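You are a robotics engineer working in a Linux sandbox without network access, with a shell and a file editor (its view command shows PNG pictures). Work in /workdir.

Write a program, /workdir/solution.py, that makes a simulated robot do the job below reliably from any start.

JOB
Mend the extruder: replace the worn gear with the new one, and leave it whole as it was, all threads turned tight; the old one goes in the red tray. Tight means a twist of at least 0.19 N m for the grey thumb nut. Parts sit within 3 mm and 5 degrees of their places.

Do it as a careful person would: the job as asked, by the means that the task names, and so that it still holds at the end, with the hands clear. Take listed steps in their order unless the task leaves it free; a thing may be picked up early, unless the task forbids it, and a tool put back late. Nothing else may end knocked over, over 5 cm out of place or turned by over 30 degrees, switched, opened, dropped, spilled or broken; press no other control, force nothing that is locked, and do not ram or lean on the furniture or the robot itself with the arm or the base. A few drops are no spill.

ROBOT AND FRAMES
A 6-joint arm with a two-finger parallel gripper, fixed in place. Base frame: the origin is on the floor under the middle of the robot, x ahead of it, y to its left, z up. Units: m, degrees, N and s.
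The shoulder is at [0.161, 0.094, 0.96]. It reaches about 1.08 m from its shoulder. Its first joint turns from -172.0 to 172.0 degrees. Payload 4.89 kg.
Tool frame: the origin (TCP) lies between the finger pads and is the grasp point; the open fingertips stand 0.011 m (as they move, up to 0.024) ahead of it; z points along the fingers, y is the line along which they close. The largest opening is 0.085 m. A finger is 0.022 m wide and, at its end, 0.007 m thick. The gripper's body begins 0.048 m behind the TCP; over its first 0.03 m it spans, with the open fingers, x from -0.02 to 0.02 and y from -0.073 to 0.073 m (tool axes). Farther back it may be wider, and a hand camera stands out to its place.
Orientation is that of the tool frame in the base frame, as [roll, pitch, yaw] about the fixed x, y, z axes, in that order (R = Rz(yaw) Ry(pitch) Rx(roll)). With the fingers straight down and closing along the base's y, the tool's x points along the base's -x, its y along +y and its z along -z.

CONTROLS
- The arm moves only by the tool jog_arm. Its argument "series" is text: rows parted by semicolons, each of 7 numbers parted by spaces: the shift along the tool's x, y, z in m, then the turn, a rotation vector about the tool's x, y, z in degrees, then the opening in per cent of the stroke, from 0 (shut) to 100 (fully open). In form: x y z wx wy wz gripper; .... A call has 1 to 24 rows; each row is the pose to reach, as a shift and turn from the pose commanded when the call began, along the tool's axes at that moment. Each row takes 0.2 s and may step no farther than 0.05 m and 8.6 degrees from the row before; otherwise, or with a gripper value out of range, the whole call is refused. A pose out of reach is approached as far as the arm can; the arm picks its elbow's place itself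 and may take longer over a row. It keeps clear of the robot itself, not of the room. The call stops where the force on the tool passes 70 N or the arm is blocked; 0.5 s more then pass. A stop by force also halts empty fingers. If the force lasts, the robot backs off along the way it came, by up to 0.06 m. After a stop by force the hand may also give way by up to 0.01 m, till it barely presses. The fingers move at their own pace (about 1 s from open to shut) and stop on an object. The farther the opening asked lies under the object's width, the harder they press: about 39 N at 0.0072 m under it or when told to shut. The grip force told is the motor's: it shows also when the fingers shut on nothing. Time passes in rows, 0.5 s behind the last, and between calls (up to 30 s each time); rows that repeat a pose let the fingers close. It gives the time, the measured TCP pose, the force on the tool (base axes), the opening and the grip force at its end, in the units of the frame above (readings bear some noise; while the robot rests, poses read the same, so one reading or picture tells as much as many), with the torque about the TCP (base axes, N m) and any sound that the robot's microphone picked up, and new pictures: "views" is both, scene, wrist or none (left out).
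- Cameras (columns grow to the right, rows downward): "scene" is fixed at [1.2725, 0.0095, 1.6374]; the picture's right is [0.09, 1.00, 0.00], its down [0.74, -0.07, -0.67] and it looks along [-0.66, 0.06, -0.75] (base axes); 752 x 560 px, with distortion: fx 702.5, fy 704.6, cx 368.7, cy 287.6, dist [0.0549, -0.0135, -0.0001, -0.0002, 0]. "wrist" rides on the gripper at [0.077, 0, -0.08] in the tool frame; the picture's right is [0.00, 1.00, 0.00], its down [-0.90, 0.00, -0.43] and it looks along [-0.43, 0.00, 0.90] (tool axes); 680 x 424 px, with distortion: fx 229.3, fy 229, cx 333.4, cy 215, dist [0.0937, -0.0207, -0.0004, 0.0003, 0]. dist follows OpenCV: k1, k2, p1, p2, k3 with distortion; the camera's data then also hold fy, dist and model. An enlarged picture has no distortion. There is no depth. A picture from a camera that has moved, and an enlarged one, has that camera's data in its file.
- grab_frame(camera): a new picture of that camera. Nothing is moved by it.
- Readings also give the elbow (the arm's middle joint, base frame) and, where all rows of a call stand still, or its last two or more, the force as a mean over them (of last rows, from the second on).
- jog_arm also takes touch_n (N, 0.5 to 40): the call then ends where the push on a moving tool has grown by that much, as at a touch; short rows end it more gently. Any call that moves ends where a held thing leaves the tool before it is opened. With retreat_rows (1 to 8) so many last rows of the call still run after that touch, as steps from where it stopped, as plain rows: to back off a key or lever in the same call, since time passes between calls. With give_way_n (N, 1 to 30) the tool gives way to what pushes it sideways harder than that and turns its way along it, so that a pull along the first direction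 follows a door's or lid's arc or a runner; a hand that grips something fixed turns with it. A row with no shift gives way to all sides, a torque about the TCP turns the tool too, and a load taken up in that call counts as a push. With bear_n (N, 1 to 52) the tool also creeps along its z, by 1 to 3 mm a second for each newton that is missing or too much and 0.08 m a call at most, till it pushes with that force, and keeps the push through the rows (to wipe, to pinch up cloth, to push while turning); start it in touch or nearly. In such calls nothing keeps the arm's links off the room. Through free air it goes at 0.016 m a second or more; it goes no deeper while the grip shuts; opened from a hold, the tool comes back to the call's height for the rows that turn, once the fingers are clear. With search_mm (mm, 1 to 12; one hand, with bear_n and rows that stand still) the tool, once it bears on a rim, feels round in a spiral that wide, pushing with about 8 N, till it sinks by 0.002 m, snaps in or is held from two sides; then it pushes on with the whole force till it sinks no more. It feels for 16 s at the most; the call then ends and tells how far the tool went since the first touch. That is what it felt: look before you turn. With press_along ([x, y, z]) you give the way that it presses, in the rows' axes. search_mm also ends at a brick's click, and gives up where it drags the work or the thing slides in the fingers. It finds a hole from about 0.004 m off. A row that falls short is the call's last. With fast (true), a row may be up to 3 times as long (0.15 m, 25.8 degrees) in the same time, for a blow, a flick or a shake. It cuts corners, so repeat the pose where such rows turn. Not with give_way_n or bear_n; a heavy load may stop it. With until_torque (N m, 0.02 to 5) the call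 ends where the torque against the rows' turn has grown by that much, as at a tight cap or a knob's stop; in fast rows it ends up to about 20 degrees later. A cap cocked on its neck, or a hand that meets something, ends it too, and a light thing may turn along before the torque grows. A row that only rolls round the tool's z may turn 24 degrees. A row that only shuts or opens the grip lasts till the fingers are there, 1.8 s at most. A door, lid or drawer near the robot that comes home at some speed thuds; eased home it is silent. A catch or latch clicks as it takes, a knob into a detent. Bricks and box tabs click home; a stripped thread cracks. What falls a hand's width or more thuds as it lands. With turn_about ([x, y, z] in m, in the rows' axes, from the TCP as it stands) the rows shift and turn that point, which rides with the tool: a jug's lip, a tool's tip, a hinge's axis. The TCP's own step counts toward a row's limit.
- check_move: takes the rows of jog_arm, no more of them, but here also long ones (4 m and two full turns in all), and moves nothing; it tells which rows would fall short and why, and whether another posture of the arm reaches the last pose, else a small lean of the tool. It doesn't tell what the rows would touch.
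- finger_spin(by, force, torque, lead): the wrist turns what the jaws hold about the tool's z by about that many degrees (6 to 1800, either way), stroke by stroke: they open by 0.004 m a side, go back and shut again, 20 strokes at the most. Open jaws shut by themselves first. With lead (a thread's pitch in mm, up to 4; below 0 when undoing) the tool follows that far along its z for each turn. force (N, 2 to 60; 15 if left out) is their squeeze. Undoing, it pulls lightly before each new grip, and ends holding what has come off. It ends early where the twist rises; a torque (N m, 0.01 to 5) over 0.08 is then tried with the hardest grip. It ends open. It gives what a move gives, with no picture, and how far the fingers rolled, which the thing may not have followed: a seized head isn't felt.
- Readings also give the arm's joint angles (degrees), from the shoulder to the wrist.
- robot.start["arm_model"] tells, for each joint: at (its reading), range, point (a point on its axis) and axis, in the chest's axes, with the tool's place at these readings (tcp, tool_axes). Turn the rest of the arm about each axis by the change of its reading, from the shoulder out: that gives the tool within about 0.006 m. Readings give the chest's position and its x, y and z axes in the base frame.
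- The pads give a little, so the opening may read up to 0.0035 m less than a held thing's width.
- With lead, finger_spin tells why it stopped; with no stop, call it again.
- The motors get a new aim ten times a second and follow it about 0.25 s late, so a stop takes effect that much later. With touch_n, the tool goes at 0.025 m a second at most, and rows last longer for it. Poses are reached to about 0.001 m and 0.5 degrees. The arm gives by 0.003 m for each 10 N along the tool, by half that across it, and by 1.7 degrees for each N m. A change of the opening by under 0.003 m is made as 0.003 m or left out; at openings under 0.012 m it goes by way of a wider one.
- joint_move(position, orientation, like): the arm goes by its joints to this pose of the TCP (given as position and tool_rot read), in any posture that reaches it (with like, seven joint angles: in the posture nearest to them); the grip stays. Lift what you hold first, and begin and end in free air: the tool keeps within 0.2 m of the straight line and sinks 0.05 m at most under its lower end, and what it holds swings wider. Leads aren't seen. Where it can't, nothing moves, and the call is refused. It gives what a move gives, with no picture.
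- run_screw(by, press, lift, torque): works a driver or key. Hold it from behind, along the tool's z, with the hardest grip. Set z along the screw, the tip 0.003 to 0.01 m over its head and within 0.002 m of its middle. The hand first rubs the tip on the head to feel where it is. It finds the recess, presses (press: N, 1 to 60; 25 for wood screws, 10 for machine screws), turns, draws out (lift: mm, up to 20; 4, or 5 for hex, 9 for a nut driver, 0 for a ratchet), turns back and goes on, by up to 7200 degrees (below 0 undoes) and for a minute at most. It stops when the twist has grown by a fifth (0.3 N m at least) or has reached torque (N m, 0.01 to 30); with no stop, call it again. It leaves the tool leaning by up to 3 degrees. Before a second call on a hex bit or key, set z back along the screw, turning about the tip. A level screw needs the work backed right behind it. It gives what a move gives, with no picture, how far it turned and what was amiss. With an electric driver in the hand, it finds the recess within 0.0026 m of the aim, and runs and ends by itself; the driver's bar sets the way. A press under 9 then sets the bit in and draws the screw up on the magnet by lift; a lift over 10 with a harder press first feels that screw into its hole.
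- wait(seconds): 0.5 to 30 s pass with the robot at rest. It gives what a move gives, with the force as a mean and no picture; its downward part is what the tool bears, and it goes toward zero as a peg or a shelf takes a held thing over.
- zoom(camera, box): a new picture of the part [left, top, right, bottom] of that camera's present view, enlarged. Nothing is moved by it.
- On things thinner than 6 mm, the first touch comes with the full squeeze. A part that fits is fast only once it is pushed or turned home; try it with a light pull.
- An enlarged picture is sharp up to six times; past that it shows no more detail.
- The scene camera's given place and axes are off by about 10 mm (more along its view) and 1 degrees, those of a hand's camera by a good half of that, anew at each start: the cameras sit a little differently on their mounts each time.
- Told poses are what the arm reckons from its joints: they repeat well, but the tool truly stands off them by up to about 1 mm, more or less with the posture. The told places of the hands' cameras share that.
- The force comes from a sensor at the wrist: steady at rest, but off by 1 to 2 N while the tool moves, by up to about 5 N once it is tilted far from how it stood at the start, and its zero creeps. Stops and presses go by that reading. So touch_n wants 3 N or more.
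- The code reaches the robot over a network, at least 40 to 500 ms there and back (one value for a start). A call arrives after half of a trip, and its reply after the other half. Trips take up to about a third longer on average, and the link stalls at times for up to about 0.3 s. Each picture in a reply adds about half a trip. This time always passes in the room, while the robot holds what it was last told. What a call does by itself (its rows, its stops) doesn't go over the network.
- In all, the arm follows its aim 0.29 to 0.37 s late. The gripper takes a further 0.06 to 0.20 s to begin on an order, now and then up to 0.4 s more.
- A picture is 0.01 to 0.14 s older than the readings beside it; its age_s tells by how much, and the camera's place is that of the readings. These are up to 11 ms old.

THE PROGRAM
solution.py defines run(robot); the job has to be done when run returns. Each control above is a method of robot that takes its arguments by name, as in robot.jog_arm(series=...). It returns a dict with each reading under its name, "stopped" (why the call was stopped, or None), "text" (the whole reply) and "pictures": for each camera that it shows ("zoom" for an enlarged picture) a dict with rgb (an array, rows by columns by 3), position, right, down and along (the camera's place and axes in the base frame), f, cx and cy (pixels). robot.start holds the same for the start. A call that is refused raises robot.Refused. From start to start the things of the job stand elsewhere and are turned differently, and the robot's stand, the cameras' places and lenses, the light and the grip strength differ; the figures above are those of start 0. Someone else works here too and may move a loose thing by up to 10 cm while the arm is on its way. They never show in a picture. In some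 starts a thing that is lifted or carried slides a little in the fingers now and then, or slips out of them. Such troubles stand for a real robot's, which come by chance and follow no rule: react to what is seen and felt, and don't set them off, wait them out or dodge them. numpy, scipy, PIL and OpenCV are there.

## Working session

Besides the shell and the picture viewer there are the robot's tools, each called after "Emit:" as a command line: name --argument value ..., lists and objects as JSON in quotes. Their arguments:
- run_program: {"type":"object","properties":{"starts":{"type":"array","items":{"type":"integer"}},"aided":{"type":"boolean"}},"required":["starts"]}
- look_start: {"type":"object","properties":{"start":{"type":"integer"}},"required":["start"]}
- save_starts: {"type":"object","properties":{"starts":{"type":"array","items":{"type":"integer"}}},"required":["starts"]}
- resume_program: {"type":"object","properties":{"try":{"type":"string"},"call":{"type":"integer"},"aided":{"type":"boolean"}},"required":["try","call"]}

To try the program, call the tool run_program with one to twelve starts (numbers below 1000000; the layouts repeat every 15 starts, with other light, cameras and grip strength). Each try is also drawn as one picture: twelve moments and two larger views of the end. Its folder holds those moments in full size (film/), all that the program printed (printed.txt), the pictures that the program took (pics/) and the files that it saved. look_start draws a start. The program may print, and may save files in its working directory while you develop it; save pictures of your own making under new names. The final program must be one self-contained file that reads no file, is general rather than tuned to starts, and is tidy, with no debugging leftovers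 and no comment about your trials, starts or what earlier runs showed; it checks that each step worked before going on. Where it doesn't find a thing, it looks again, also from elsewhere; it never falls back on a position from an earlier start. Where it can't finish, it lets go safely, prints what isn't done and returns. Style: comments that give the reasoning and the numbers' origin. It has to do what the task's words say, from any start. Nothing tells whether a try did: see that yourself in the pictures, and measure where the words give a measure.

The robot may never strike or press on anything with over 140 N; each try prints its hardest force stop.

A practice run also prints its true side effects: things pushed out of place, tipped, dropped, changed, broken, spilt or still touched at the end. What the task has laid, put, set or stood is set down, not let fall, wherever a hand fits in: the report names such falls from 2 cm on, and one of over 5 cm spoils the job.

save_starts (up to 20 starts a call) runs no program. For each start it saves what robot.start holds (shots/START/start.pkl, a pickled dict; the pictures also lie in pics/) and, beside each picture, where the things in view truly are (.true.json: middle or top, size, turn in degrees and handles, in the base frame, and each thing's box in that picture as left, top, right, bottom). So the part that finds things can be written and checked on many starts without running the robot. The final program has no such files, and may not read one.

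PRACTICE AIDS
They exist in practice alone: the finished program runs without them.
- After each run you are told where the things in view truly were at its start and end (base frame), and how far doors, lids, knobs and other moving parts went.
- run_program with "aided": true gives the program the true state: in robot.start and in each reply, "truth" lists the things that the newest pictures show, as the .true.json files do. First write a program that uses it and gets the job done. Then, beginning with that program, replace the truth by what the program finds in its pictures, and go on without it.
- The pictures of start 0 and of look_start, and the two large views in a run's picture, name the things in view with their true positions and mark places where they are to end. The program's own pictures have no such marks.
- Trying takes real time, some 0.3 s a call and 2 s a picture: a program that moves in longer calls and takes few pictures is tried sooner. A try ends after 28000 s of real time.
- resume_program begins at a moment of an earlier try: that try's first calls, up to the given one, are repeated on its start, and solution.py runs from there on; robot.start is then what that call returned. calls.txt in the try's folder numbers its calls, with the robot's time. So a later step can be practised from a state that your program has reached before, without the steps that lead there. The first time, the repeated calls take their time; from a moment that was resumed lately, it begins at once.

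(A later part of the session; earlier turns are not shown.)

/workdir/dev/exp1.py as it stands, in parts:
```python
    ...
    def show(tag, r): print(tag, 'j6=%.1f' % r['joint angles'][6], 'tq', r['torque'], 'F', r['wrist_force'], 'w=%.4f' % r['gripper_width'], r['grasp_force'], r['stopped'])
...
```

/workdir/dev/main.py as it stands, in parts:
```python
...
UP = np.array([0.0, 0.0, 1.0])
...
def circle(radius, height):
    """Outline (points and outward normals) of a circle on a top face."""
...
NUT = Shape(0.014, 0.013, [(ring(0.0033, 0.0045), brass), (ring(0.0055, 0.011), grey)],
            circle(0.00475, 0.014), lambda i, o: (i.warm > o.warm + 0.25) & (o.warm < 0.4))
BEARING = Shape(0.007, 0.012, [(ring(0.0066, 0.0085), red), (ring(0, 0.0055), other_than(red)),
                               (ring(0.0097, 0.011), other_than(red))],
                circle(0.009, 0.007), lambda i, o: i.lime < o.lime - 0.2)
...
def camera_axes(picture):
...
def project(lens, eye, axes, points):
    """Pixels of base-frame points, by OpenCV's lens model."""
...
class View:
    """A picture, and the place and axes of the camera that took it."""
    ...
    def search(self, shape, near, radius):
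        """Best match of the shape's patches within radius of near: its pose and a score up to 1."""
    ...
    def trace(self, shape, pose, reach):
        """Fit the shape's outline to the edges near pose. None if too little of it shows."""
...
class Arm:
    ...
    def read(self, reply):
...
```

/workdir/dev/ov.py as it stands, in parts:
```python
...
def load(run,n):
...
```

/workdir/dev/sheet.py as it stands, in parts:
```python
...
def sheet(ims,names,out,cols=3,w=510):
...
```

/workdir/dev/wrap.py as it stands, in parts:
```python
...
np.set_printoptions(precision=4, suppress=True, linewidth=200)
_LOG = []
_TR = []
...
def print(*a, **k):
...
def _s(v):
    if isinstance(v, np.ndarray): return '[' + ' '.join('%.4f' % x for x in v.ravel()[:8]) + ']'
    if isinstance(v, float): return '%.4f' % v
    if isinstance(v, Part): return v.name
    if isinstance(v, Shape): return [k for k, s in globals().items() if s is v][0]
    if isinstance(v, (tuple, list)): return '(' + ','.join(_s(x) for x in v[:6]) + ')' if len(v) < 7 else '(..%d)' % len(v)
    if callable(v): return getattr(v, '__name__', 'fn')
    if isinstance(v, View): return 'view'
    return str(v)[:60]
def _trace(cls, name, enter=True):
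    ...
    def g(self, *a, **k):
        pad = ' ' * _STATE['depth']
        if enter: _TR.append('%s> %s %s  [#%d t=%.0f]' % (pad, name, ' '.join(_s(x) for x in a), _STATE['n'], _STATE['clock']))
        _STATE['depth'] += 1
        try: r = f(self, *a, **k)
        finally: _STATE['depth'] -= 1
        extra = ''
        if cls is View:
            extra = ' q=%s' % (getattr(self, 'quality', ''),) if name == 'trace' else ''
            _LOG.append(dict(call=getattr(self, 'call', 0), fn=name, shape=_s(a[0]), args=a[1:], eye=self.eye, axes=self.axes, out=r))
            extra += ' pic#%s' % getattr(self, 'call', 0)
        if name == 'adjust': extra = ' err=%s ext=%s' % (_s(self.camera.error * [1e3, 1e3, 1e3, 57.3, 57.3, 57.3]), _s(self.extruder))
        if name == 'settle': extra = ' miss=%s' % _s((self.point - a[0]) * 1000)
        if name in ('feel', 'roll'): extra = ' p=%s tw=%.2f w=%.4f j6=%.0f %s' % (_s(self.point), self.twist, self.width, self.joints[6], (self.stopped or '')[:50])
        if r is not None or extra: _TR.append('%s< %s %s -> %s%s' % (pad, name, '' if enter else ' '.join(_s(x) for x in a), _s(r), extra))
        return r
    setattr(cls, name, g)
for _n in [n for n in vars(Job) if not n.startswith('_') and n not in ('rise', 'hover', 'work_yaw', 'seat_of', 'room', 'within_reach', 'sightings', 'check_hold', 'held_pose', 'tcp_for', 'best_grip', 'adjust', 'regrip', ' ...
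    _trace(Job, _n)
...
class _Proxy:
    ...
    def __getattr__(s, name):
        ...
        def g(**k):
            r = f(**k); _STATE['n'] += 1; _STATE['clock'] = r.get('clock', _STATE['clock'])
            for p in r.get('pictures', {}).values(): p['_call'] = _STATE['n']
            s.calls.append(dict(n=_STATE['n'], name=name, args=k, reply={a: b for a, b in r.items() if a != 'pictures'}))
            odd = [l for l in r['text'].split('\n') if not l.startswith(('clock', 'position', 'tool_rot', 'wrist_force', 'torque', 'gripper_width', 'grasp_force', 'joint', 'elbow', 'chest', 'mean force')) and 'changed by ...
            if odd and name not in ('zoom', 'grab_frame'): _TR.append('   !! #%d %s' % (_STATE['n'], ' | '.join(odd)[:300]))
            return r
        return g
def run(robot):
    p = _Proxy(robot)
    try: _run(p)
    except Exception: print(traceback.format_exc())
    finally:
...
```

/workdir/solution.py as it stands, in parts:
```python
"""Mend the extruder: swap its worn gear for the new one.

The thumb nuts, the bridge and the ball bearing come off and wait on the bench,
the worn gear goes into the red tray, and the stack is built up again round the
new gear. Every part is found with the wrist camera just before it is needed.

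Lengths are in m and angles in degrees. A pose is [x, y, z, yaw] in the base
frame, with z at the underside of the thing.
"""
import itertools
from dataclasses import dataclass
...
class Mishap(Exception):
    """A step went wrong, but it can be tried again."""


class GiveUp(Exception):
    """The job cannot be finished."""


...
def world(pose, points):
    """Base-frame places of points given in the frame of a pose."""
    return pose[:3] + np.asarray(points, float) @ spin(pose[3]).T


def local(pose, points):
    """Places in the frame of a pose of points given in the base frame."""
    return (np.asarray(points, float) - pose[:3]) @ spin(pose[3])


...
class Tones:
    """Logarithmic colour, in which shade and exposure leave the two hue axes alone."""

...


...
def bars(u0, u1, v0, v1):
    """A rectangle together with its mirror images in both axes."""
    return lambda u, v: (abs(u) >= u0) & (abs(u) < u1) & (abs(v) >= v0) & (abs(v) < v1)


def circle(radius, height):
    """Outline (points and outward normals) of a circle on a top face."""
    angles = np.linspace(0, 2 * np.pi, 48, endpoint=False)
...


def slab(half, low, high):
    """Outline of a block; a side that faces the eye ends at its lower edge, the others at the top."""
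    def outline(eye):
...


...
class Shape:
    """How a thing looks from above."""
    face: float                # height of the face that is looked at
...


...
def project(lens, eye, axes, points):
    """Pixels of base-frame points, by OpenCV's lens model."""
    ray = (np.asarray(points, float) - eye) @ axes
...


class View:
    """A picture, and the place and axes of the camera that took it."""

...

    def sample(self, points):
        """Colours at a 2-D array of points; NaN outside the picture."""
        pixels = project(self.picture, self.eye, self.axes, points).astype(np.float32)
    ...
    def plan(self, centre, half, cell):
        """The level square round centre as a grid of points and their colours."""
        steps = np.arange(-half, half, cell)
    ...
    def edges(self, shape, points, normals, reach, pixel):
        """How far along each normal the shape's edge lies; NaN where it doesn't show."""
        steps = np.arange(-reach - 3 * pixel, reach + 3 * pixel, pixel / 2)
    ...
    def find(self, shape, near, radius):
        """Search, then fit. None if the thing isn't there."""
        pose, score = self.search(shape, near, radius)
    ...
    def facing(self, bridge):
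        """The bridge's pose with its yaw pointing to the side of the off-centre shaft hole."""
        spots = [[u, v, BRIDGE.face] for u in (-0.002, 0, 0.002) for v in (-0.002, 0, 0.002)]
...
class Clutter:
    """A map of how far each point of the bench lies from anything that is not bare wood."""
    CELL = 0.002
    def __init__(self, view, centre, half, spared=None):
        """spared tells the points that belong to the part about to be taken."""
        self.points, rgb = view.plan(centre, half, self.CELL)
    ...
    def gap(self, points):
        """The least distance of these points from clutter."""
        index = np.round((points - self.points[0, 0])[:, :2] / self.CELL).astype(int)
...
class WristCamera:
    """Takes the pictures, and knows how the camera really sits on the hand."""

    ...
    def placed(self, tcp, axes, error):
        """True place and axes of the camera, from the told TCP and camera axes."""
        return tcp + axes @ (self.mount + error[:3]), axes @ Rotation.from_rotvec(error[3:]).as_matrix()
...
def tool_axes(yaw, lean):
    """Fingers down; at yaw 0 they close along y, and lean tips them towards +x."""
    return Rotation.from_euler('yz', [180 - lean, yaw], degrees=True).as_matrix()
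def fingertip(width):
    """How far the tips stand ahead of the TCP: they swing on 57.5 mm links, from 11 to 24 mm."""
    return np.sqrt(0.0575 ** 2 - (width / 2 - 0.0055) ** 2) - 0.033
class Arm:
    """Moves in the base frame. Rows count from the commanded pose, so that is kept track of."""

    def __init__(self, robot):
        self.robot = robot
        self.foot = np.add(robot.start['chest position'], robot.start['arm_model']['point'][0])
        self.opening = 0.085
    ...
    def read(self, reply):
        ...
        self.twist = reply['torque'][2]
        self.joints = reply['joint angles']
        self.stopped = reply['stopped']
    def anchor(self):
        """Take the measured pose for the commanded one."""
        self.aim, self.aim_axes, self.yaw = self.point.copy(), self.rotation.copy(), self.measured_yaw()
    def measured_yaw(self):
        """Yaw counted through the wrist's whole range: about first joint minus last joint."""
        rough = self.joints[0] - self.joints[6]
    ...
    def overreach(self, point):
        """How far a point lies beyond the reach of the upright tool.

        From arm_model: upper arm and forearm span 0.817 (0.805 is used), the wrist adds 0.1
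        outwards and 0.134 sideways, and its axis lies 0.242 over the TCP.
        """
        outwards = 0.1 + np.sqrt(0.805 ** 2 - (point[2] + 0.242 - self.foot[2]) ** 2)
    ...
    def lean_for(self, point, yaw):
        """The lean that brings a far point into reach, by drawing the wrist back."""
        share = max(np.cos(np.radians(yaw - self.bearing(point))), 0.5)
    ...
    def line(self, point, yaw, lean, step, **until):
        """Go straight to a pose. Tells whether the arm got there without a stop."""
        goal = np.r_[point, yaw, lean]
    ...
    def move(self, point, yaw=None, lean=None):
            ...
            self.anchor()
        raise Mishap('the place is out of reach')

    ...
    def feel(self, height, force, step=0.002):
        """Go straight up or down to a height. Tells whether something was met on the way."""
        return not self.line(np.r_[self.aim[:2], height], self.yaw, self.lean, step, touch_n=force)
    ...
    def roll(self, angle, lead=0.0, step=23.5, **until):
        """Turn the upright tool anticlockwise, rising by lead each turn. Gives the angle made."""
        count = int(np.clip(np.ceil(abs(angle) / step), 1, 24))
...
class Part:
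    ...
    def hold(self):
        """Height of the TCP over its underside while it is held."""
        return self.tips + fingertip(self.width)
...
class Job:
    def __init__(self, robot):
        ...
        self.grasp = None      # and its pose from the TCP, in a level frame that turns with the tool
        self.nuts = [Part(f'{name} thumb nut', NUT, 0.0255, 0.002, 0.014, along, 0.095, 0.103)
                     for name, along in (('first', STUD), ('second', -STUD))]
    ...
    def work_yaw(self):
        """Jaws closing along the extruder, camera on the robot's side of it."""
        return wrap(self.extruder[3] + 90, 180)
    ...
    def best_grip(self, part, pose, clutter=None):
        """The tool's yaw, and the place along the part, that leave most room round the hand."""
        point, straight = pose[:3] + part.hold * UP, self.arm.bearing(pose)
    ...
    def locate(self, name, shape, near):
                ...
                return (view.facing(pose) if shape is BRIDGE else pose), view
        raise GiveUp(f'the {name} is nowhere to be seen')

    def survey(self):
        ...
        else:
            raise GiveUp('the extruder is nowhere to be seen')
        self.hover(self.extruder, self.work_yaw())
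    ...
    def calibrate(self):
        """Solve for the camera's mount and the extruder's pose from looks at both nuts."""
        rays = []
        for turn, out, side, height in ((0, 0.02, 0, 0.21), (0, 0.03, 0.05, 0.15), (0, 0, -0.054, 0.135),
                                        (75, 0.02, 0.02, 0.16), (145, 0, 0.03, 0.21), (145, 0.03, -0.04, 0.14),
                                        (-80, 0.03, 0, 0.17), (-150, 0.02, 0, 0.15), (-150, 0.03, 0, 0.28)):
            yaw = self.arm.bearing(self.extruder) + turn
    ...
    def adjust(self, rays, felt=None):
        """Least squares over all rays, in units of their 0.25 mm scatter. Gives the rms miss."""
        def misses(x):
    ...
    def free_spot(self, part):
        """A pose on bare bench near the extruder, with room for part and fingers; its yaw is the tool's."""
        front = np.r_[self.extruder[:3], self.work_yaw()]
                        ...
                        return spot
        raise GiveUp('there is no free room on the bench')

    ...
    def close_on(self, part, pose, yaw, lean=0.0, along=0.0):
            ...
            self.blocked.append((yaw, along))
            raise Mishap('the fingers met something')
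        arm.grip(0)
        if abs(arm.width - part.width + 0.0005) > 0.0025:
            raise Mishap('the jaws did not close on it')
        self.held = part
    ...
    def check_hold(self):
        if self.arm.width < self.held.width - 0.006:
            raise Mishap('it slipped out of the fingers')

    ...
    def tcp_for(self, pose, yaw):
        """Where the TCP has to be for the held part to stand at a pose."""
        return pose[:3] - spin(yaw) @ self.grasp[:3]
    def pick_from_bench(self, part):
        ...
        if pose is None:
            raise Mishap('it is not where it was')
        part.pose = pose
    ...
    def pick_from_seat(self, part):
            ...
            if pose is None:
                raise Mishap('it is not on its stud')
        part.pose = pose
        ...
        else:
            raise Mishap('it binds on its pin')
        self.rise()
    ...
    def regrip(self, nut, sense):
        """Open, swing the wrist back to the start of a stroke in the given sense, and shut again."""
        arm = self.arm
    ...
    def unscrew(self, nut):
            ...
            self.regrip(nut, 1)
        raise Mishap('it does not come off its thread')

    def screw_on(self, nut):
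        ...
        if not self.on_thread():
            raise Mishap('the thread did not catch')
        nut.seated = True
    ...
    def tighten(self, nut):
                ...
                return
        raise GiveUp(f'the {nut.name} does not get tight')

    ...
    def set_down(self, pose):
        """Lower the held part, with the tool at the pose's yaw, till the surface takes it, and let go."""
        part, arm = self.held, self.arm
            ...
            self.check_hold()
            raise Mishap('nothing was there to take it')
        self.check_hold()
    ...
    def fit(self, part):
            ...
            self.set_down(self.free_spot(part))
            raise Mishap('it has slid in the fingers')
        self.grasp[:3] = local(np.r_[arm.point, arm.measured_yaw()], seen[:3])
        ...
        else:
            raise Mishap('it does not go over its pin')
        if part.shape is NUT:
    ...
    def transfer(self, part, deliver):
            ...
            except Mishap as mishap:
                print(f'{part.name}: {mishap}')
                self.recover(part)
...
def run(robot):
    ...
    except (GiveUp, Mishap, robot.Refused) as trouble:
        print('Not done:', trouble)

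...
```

View /workdir/pics/a.png

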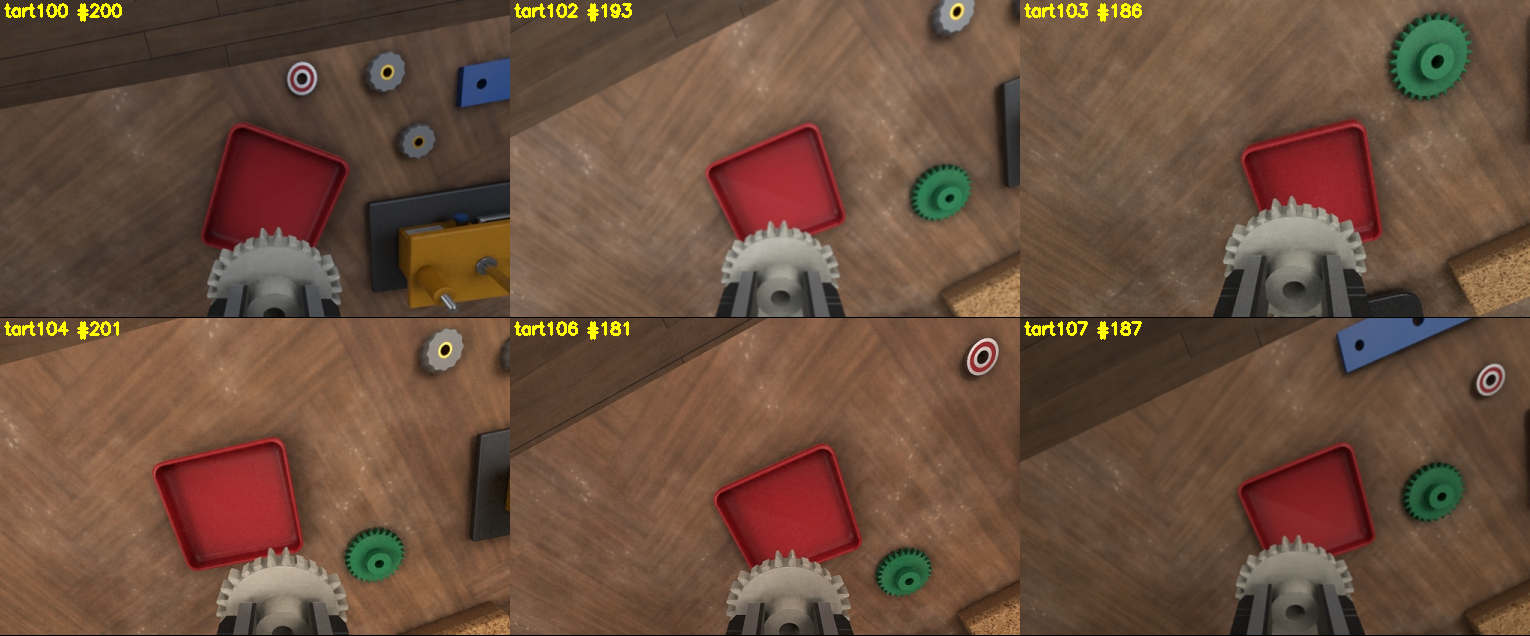

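```bash
cd /workdir && cat > dev/slide.py <<'E'
import sys,re,glob,pickle
import numpy as np
V=lambda s:np.array([float(x) for x in s.split()])
for d in sorted(glob.glob('runs/%s_*'%sys.argv[1]),key=lambda x:int(x.split('start')[-1])):
    T=open(d+'/trace.txt').read().split('\n'); cur=None; out=''
    for l in T:
        if '> fit ' in l: cur=l.split('> fit ')[1].split('  ')[0]
        if '> transfer' in l or '> recover' in l: cur=None
        m=re.search(r'> close_look .*\[(.*?)\] ',l)
        if m and cur: e=V(m.group(1))
        m=re.search(r'< close_look  -> \[(.*?)\]',l)
        if m and cur: out+=' %s(%.1f %.1f)'%(cur.split()[-1][:4],*(1000*(V(m.group(1))-e)[:2]))
    # movers, from truth
    L=pickle.load(open(d+'/log.pkl','rb'))['calls']; last={}; mv=''
    for c in L:
        for t in c['reply'].get('truth') or []:
            k=t['name']
            if 'centre' not in t or 'nut' in k: continue
            p=np.array(t['centre'])
            if k in last and np.linalg.norm(p-last[k])>0.008 and abs(p[2]-last[k][2])<0.002 and p[2]<0.86: mv+=' %s#%d %s'%(k,c['n'],np.round(p-last[k],3)[:2])
            last[k]=p
    print(d[5:],out,'|',mv)
E
python3 dev/slide.py 013
```

```text
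013_start100  gear(-0.2 0.1) bear(-0.3 0.0) brid(-0.1 0.0) nut(-0.3 0.1) nut(0.1 0.0) | 
013_start101  gear(-0.1 0.1) bear(-0.2 0.0) brid(-0.1 -0.1) nut(-0.4 0.1) nut(-0.2 0.1) | 
013_start102  gear(-0.3 0.3) bear(-0.3 0.2) brid(-0.2 -0.1) nut(0.1 0.3) nut(-0.1 0.3) | 
013_start103  gear(-0.1 0.2) bear(-0.2 0.1) brid(-0.2 -0.1) nut(-0.3 0.1) nut(-0.3 0.2) |  blue bridge#242 [0.025 0.018]
013_start104  gear(0.1 0.2) bear(-0.3 0.2) brid(-0.1 -0.1) nut(-0.3 0.2) nut(0.0 0.2) | 
013_start105  gear(-0.1 0.2) bear(-0.5 0.1) brid(-0.1 -0.3) nut(0.2 0.2) nut(-0.7 0.3) | 
013_start106  gear(-0.2 0.1) bear(0.1 0.1) brid(0.0 -0.1) nut(-0.1 0.2) nut(0.1 0.1) |  blue bridge#238 [0.009 0.059] blue bridge#239 [0.002 0.013]
013_start107  gear(-0.3 0.2) bear(-0.1 0.1) brid(0.1 -0.1) nut(-0.1 0.2) nut(0.0 0.2) |  blue bridge#242 [ 0.021 -0.046]
013_start108  gear(-0.1 0.1) bear(0.0 0.0) brid(0.0 -0.1) nut(0.0 0.1) nut(-0.3 0.1) | 
013_start109  gear(-0.2 0.3) bear(-0.1 0.3) brid(-0.2 -0.4) nut(-0.1 0.4) nut(0.1 0.4) | 
013_start110  gear(-0.5 0.2) bear(-0.4 0.2) brid(-0.1 -0.1) nut(-0.2 0.2) nut(-0.3 0.2) | 
013_start111  gear(-0.2 0.0) bear(-0.5 0.0) brid(0.0 0.1) nut(-0.3 0.0) nut(-0.2 0.0) | 
```

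```bash
cd /workdir && python3 - <<'E'
import json,glob,collections
D=collections.defaultdict(list)
for s in range(15):
    T=[]
    for f in glob.glob(f'shots/{s}/pics/*.true.json'):
        j=json.load(open(f)); T+= j if isinstance(j,list) else j.get('things',j.get('truth',[]))
    b=[t for t in T if t['name']=='blue bridge'][0]['centre']
    for t in T:
        if 'centre' in t: D[t['name']].append((round(t['centre'][0]-b[0],2),round(t['centre'][1]-b[1],2),t.get('foot_top_z',[0,0])[1],tuple(t['size'])))
for k,v in D.items(): print(k,len(v),v[0],'x',min(a[0] for a in v),max(a[0] for a in v),'y',min(a[1] for a in v),max(a[1] for a in v))
E
```

```text
new gear 30 (-0.03, -0.15, 0.822, (0.057, 0.057, 0.022)) x -0.1 0.08 y -0.3 0.15
blue bridge 30 (0.0, 0.0, 0.895, (0.136, 0.028, 0.008)) x 0.0 0.0 y 0.0 0.0
grey thumb nut 60 (0.0, 0.05, 0.909, (0.026, 0.026, 0.014)) x 0.0 0.0 y -0.05 0.05
worn gear 30 (0.0, -0.01, 0.88, (0.057, 0.057, 0.022)) x 0.0 0.0 y -0.01 -0.01
ball bearing 16 (0.0, -0.01, 0.887, (0.022, 0.022, 0.007)) x 0.0 0.0 y -0.01 -0.01
extruder 6 (0.0, 0.0, 0.903, (0.17, 0.096, 0.103)) x 0.0 0.0 y 0.0 0.0
extruder leaflet 6 (-0.03, 0.26, 0.801, (0.297, 0.21, 0.001)) x -0.04 -0.02 y 0.26 0.28
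red tray 4 (-0.03, -0.29, 0.82, (0.11, 0.1, 0.02)) x -0.03 -0.03 y -0.29 -0.29
```

View /workdir/runs/013_start100/film.png

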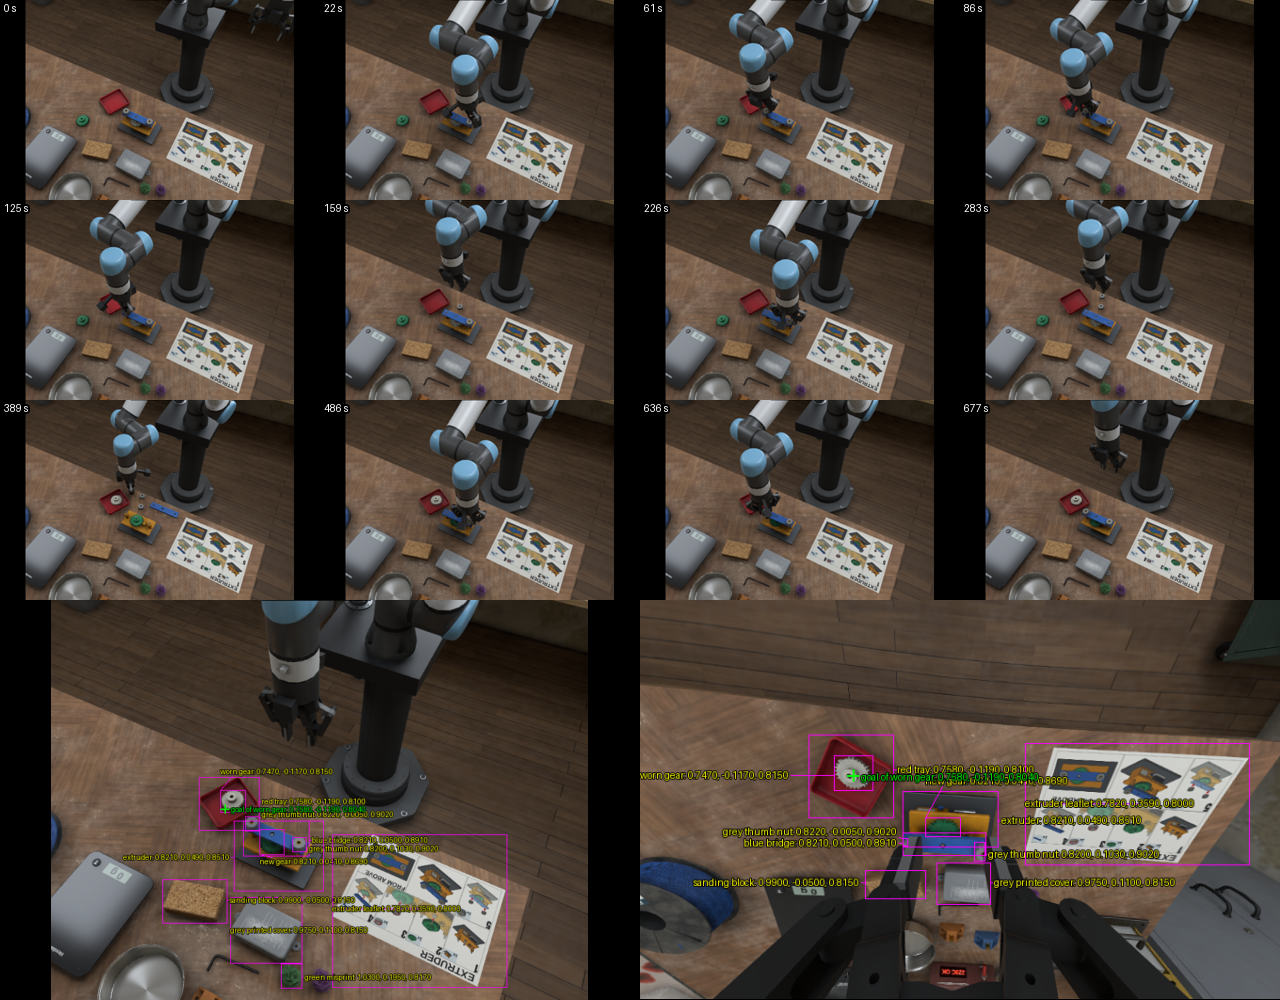

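```bash
cd /workdir && cat > dev/wide.py <<'E'
import sys,pickle,glob,re
sys.path.insert(0,'dev')
from ov import *
np.set_printoptions(precision=3,suppress=True,linewidth=200)
for d in sorted(glob.glob('runs/%s_*'%sys.argv[1])):
    run=d[5:]; log=pickle.load(open(d+'/log.pkl','rb'))
    T=open(d+'/trace.txt').read()
    err=np.array([float(x) for x in re.findall(r'err=\[(.*?)\]',T)[-1].split()])/[1e3,1e3,1e3,57.3,57.3,57.3]
    cs=[c for c in log['calls'] if c['name']=='grab_frame' and c['args']['camera']=='wrist']
    out=''
    for c in cs:
        tr=[t for t in c['reply']['truth'] if 'nut' in t['name'] and t['centre'][2]<0.82]
        if len(tr)<2: continue
        p=load(run,c['n']); ax=camera_axes(p)
        v=View(p,np.array(p['position'])+ax@err[:3],ax@Rotation.from_rotvec(err[3:]).as_matrix())
        for t in tr:
            q=np.r_[t['centre'][:2],0.8,0]
            pose,s=v.search(NUT,q,0.01); out+=' %.2f'%s
        pose,s=v.search(NUT,q,0.25); out+=' wide %.2f d=%.3f;'%(s,min(np.linalg.norm(pose[:2]-t['centre'][:2]) for t in tr))
        pose,s=v.search(BEARING,q,0.25); out+=' (bear false %.2f)'%s
        break
    print(run,out)
E
time python3 dev/wide.py 013; for s in 100 101 102 103 104 105 106 107 108 109 110 111; do python3 - $s <<'E'
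import re,sys
T=open('/workdir/runs/013_start%s/trace.txt'%sys.argv[1]).read().split('\n'); cur=None; o={}
for l in T:
    if '> fit ' in l: cur=l.split('> fit ')[1].split('  ')[0]
    if '> transfer' in l or '> screw_on' in l: cur=None
    m=re.search(r'< feel (\S+) 5 -> (\w+) p=\[\S+ \S+ (\S+)\]',l)
    if cur and m: o[cur]='%.1f%s'%(1000*(float(m.group(3))-float(m.group(1))-0.004),m.group(2)[0])
print(sys.argv[1],list(o.values()), re.findall(r'ext=\[\S+ \S+ (\S+)',"\n".join(T))[-1])
E
done
```

```text
013_start100  0.39 0.56 wide 0.59 d=0.223; (bear false 0.19)
013_start101  0.88 0.65 wide 0.90 d=0.000; (bear false 0.20)
013_start102  0.62 0.43 wide 0.63 d=0.242; (bear false 0.19)
013_start103  0.84 0.61 wide 0.83 d=0.001; (bear false 0.20)
013_start104  0.98 1.00 wide 0.98 d=0.001; (bear false 0.19)
013_start105  1.00 0.95 wide 1.00 d=0.002; (bear false 0.19)
013_start106  0.97 1.00 wide 0.97 d=0.001; (bear false 0.20)
013_start107  0.99 0.83 wide 0.99 d=0.001; (bear false 0.19)
013_start108  1.00 0.92 wide 1.00 d=0.001; (bear false 0.20)
013_start109  0.84 0.55 wide 0.83 d=0.001; (bear false 0.20)
013_start110  1.00 0.66 wide 0.99 d=0.001; (bear false 0.20)
013_start111  1.00 0.99 wide 1.00 d=0.000; (bear false 0.19)
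100 ['0.0T', '0.2T', '0.5T', '6.4T', '6.4T'] 0.8003
101 ['0.2T', '-0.1T', '0.4T', '6.4T', '6.2T'] 0.8002
102 ['0.1T', '0.0T', '0.3T', '6.5T', '6.4T'] 0.8004
103 ['-0.1T', '0.1T', '0.7T', '6.5T', '6.5T'] 0.8004
104 ['0.0T', '0.2T', '0.5T', '6.2T', '6.5T'] 0.8000
105 ['0.3T', '0.2T', '0.8T', '6.2T', '6.6T'] 0.8006
106 ['0.0T', '0.0T', '0.8T', '6.7T', '6.6T'] 0.8004
107 ['0.1T', '-0.1T', '0.5T', '6.5T', '6.5T'] 0.8003
108 ['0.0T', '-0.3T', '0.2T', '6.3T', '6.2T'] 0.7995
109 ['-0.5T', '-0.1T', '0.3T', '6.5T', '6.3T'] 0.8001
110 ['0.1T', '-0.1T', '0.6T', '6.6T', '6.5T'] 0.8000
111 ['-0.1T', '0.2T', '0.5T', '6.7T', '6.5T'] 0.8009
real	0m7.429s
user	0m6.633s
sys	0m1.090s
```

```bash
cd /workdir && cat > dev/fp.py <<'E'
import sys,pickle,glob,re
sys.path.insert(0,'dev')
from ov import *
ims=[]
for run in ['013_start100','013_start102']:
    d='runs/'+run; log=pickle.load(open(d+'/log.pkl','rb'))
    cs=[c for c in log['calls'] if c['name']=='grab_frame' and c['args']['camera']=='wrist']
    for c in cs:
        tr=[t for t in c['reply']['truth'] if 'nut' in t['name'] and t['centre'][2]<0.82]
        if len(tr)<2: continue
        p=load(run,c['n']); v=View(p); q=np.r_[tr[1]['centre'][:2],0.8,0]
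        pose,s=v.search(NUT,q,0.25); im=p['rgb'].copy()
        u=project(p,v.eye,v.axes,pose[:3]+NUT.face*UP); cv2.circle(im,tuple(int(x) for x in u),16,(255,0,255),1); ims.append(im); break
sheet(ims,['a','b'],'pics/a.png',cols=2,w=760)
E
python3 dev/fp.py
```

```text
(no output)
```

View /workdir/pics/a.png

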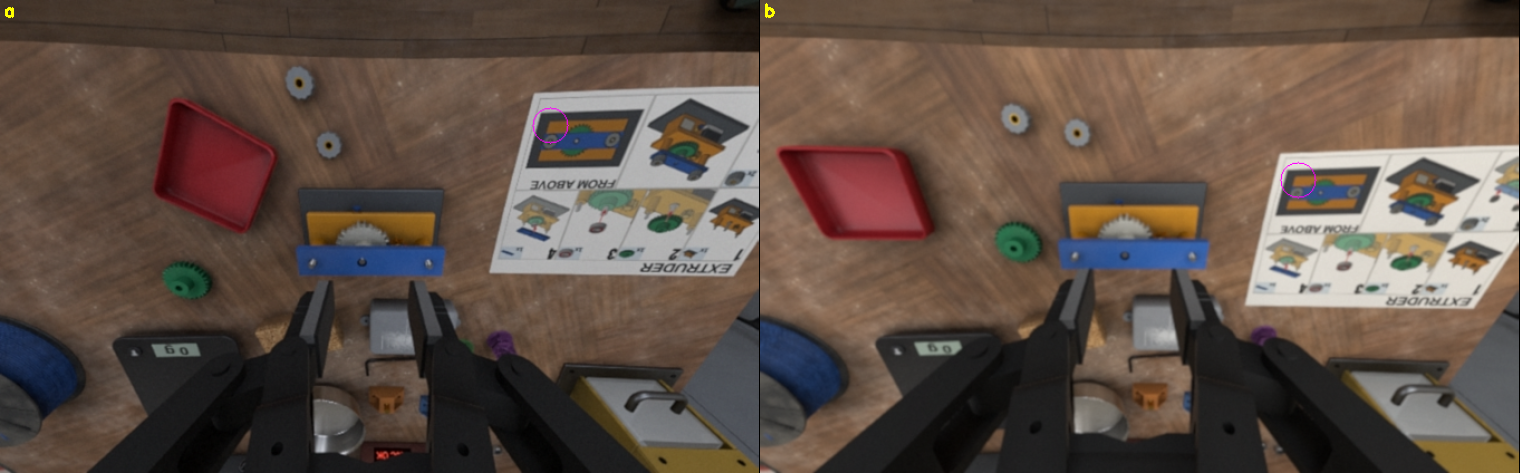

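```bash
cd /workdir && cp dev/main.py dev/main_v2.py && cat > dev/main.py <<'E'
"""Mend the extruder: swap its worn gear for the new one.

The thumb nuts, the bridge and the ball bearing come off and wait on the bench,
the worn gear goes into the red tray, and the stack is built up again round the
new gear. Every part is found with the wrist camera just before it is needed.

Lengths are in m and angles in degrees. A pose is [x, y, z, yaw] in the base
frame, with z at the underside of the thing. Sizes and colours of the parts are
measured ones; no place on the bench is taken for granted.
"""
import itertools
from dataclasses import dataclass
from typing import Callable

import cv2
import numpy as np
from scipy.ndimage import gaussian_filter1d
from scipy.optimize import least_squares
from scipy.spatial.transform import Rotation

UP = np.array([0.0, 0.0, 1.0])

BENCH_GUESS = 0.80   # usual bench height; it only aims the first looks, then the height is felt
TRAVEL = 0.16        # TCP over the bench: a held gear hangs 0.037 lower and clears the studs by 0.02
STUD = 0.054         # each stud from the extruder's middle
SHAFT = 0.008        # the gear's shaft from that middle
PITCH = 0.001        # of the studs' thread, which holds a nut by six turns
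TIGHT = 0.28         # N m: well over the 0.19 asked, well under the 0.5 that turns the loose extruder


class Mishap(Exception):
    """A step went wrong, but it can be tried again."""


class GiveUp(Exception):
    """The job cannot be finished."""


def spin(yaw):
    return Rotation.from_euler('z', yaw, degrees=True).as_matrix()


def wrap(angle, period=360.0):
    return (angle + period / 2) % period - period / 2


def world(pose, points):
    """Base-frame places of points given in the frame of a pose."""
    return pose[:3] + np.asarray(points, float) @ spin(pose[3]).T


def local(pose, points):
    """Places in the frame of a pose of points given in the base frame."""
    return (np.asarray(points, float) - pose[:3]) @ spin(pose[3])


def apart(a, b):
    """Level distance between two points or poses."""
    return np.hypot(a[0] - b[0], a[1] - b[1])


# --------------------------------------------------------------------- colours

class Tones:
    """Logarithmic colour, in which shade and exposure leave the two hue axes alone."""

    def __init__(self, rgb):
        r, g, b = np.moveaxis(np.log(rgb + 8.0), -1, 0)   # the 8 keeps grain out of the dark tones
        self.light = (r + g + b) / 3
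        self.warm = r - b              # bridge -0.8, grey 0, wood 0.5, deck 1.6; a cast adds 0.1
        self.lime = g - (r + b) / 2    # seal and tray -0.7, wood 0, new gear 0.5


def blue(t):
    return (t.warm < -0.3) & (t.lime < 0.15)


def green(t):
    return (t.lime > 0.2) & (t.warm < 0.3)


def red(t):
    return (t.lime < -0.22) & (t.warm > 0.4)


def orange(t):
    return (t.warm > 0.55) & (t.lime > 0.09)


def brass(t):
    return (t.warm > 0.4) & (t.lime > 0.03)


def grey(t):
    return (abs(t.warm) < 0.3) & (abs(t.lime) < 0.14)


def pale(t):
    """Grey, but lighter than the extruder's dark base plate (about 60 of 255)."""
    return grey(t) & (t.light > 4.45)


def other_than(colour):
    return lambda t: ~colour(t)


# ---------------------------------------------------------------------- shapes

def ring(inner, outer):
    return lambda u, v: (np.hypot(u, v) >= inner) & (np.hypot(u, v) < outer)


def bars(u0, u1, v0, v1):
    """A rectangle together with its mirror images in both axes."""
    return lambda u, v: (abs(u) >= u0) & (abs(u) < u1) & (abs(v) >= v0) & (abs(v) < v1)


def circle(radius, height):
    """Outline (points and outward normals) of a circle on a top face."""
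    angles = np.linspace(0, 2 * np.pi, 48, endpoint=False)
    normals = np.column_stack([np.cos(angles), np.sin(angles), 0 * angles])
    return lambda eye: (radius * normals + height * UP, normals)


def slab(half, low, high, corner=0.003):
    """Outline of a block; a side that faces the eye ends at its lower edge, the others at the top."""
    def outline(eye):
        points, normals = [], []
        for axis, sign in itertools.product((0, 1), (1, -1)):
            normal, along = sign * np.eye(3)[axis], np.eye(3)[1 - axis]
            middle = half[axis] * normal + (low if eye @ normal > half[axis] else high) * UP
            for s in np.linspace(-1, 1, 24) * (half[1 - axis] - corner):
                points.append(middle + s * along)
                normals.append(normal)
        return np.array(points), np.array(normals)
    return outline


def bridge_outline(eye):
    """The long sides, and that half of the nearer stud hole's rim which hides the hole's wall."""
    points, normals = slab((0.068, 0.014), 0.008, 0.008)(eye)
    sides = normals[:, 1] != 0
    hole = np.array([np.copysign(STUD, eye[0]), 0, 0])
    rim, outwards = circle(0.0037, 0.008)(eye)
    near = outwards @ (eye - hole) > 0
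    return np.r_[points[sides], hole + rim[near]], np.r_[normals[sides], -outwards[near]]


@dataclass
class Shape:
    """How a thing looks from above."""
    face: float         # height of the face that is looked at
    span: float         # radius that holds all the patches
    patches: list       # (region, colour) pairs for the coarse search
    outline: Callable   # edges for the fine fit,
    edge: Callable      # told by the tones just inside and just outside
    oblong: bool = False


# The fine fits use the nut's brass insert, the bearing's red seal and the gears' bore.
NUT = Shape(0.014, 0.013, [(ring(0.0033, 0.0045), brass), (ring(0.0055, 0.011), grey)],
            circle(0.00475, 0.014), lambda i, o: (i.warm > o.warm + 0.25) & (o.warm < 0.4))
BEARING = Shape(0.007, 0.012, [(ring(0.0066, 0.0085), red), (ring(0, 0.0055), other_than(red)),
                               (ring(0.0097, 0.011), other_than(red))],
                circle(0.009, 0.007), lambda i, o: i.lime < o.lime - 0.2)
NEW_GEAR, WORN_GEAR = (
    Shape(0.011, 0.04, [(ring(0.008, 0.024), colour), (ring(0.033, 0.04), other_than(colour))],
          circle(0.0042, 0.022), lambda i, o: i.light < o.light - 0.12) for colour in (green, pale))
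# Glare can turn the bridge's ends grey, and the nuts cover them.
BRIDGE = Shape(0.008, 0.085, [(bars(0, 0.038, 0.005, 0.012), blue),
                              (bars(0.04, 0.066, 0.005, 0.011), lambda t: blue(t) | grey(t)),
                              (bars(0, 0.066, 0.02, 0.026), other_than(blue)),
                              (bars(0.073, 0.08, 0, 0.014), other_than(blue))],
               bridge_outline, lambda i, o: blue(i) & (~blue(o) | (o.light < i.light - 0.4)), oblong=True)
# The extruder is measured by its orange deck, whose edges show at every stage of the job.
DECK = Shape(0.055, 0.085, [(bars(0.035, 0.063, 0.022, 0.032), orange),
                            (bars(0, 0.063, 0.038, 0.046), other_than(orange)),
                            (bars(0.07, 0.078, 0.018, 0.032), other_than(orange))],
             slab((0.0658, 0.0338), 0.049, 0.0543),
             lambda i, o: orange(i) & (o.lime < 0.6 * i.lime) & ~blue(o), oblong=True)
TRAY = Shape(0.02, 0.082, [(bars(0, 0.048, 0.036, 0.046), red), (bars(0.041, 0.051, 0, 0.043), red),
                           (bars(0, 0.05, 0.055, 0.063), other_than(red)),
                           (bars(0.06, 0.068, 0, 0.045), other_than(red))],
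             slab((0.055, 0.05), 0.02, 0.02, corner=0.012), lambda i, o: red(i) & ~red(o), oblong=True)


# ---------------------------------------------------------------------- seeing

def camera_axes(picture):
    return np.column_stack([picture['right'], picture['down'], picture['along']])


def project(lens, eye, axes, points):
    """Pixels of base-frame points, by OpenCV's lens model."""
    ray = (np.asarray(points, float) - eye) @ axes
    depth = np.maximum(ray[..., 2], 1e-3)
    x, y = ray[..., 0] / depth, ray[..., 1] / depth
    k1, k2, p1, p2, _ = lens.get('dist', (0, 0, 0, 0, 0))
    r2 = np.minimum(x * x + y * y, 4.0)   # beyond the picture's corners the polynomial would fold back
    gain = 1 + k1 * r2 + k2 * r2 * r2
    x, y = (x * gain + 2 * p1 * x * y + p2 * (r2 + 2 * x * x),
            y * gain + 2 * p2 * x * y + p1 * (r2 + 2 * y * y))
    return np.stack([lens['f'] * x + lens['cx'], lens.get('fy', lens['f']) * y + lens['cy']], -1)


class View:
    """A picture, and the place and axes of the camera that took it."""

    def __init__(self, picture, eye=None, axes=None):
        self.picture = picture
        self.rgb = cv2.GaussianBlur(picture['rgb'].astype(np.float32), (0, 0), 0.6)
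        self.eye = np.array(picture['position'], float) if eye is None else eye
        self.axes = camera_axes(picture) if axes is None else axes

    def sample(self, points):
        """Colours at a 2-D array of points; NaN outside the picture."""
        pixels = project(self.picture, self.eye, self.axes, points).astype(np.float32)
        return cv2.remap(self.rgb, pixels[..., 0], pixels[..., 1], cv2.INTER_LINEAR,
                         borderValue=(np.nan,) * 3)

    def plan(self, centre, half, cell):
        """The level square round centre as a grid of points and their colours."""
        steps = np.arange(-half, half, cell)
        u, v = np.meshgrid(steps, steps, indexing='ij')
        points = centre + np.stack([u, v, 0 * u], -1)
        return points, self.sample(points)

    def slide(self, point, height):
        """The place at another height that shows in the same pixel as the point."""
        return self.eye + (point - self.eye) * (height - self.eye[2]) / (point[2] - self.eye[2])

    def search(self, shape, near, radius, avoid=()):
        """Best match of the shape within radius of near, but not at the poses to avoid.

        Gives its pose and a score: about 1 in full view, under 0.25 where nothing is like it.
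        """
        cell = shape.span / 32
        centre = near[:3] + shape.face * UP
        points, rgb = self.plan(centre, radius + shape.span, cell)
        tones = Tones(rgb)
        masks = [colour(tones).astype(np.float32) for _, colour in shape.patches]
        allowed = np.linalg.norm(points - centre, axis=-1) <= radius
        for pose in avoid:
            allowed &= np.linalg.norm(points - self.slide(pose[:3] + shape.face * UP, centre[2]), axis=-1) > 0.015
        x, y = np.meshgrid(*[np.arange(-32, 33) * cell] * 2, indexing='ij')
        best, best_score = None, -1.0
        for yaw in np.arange(-90, 90, 5) if shape.oblong else [0]:
            u, v, _ = np.moveaxis(np.stack([x, y, 0 * x], -1) @ spin(yaw), -1, 0)
            kernels = [region(u, v).astype(np.float32) for region, _ in shape.patches]
            shares = [cv2.filter2D(m, -1, k / k.sum()) for m, k in zip(masks, kernels)]
            # Every patch has to fit; the blur picks the middle of a flat top.
            score = np.prod(shares, axis=0) * allowed
            peak = np.unravel_index(cv2.GaussianBlur(score, (0, 0), 1.5).argmax(), score.shape)
            if score[peak] > best_score:
                best, best_score = np.r_[points[peak][:2], near[2], yaw], float(score[peak])
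        return best, best_score

    def edges(self, shape, points, normals, reach, pixel):
        """How far along each normal the shape's edge lies; NaN where it doesn't show."""
        steps = np.arange(-reach - 3 * pixel, reach + 3 * pixel, pixel / 2)
        rgb = self.sample(points[:, None] + steps[:, None] * normals[:, None])
        slope = np.linalg.norm(gaussian_filter1d(rgb, 2.0, axis=1, order=1), axis=2)
        # The steepest place that has the right tones 2.5 pixels to either side, refined by a parabola.
        before, here, after = slope[:, 4:-6], slope[:, 5:-5], slope[:, 6:-4]
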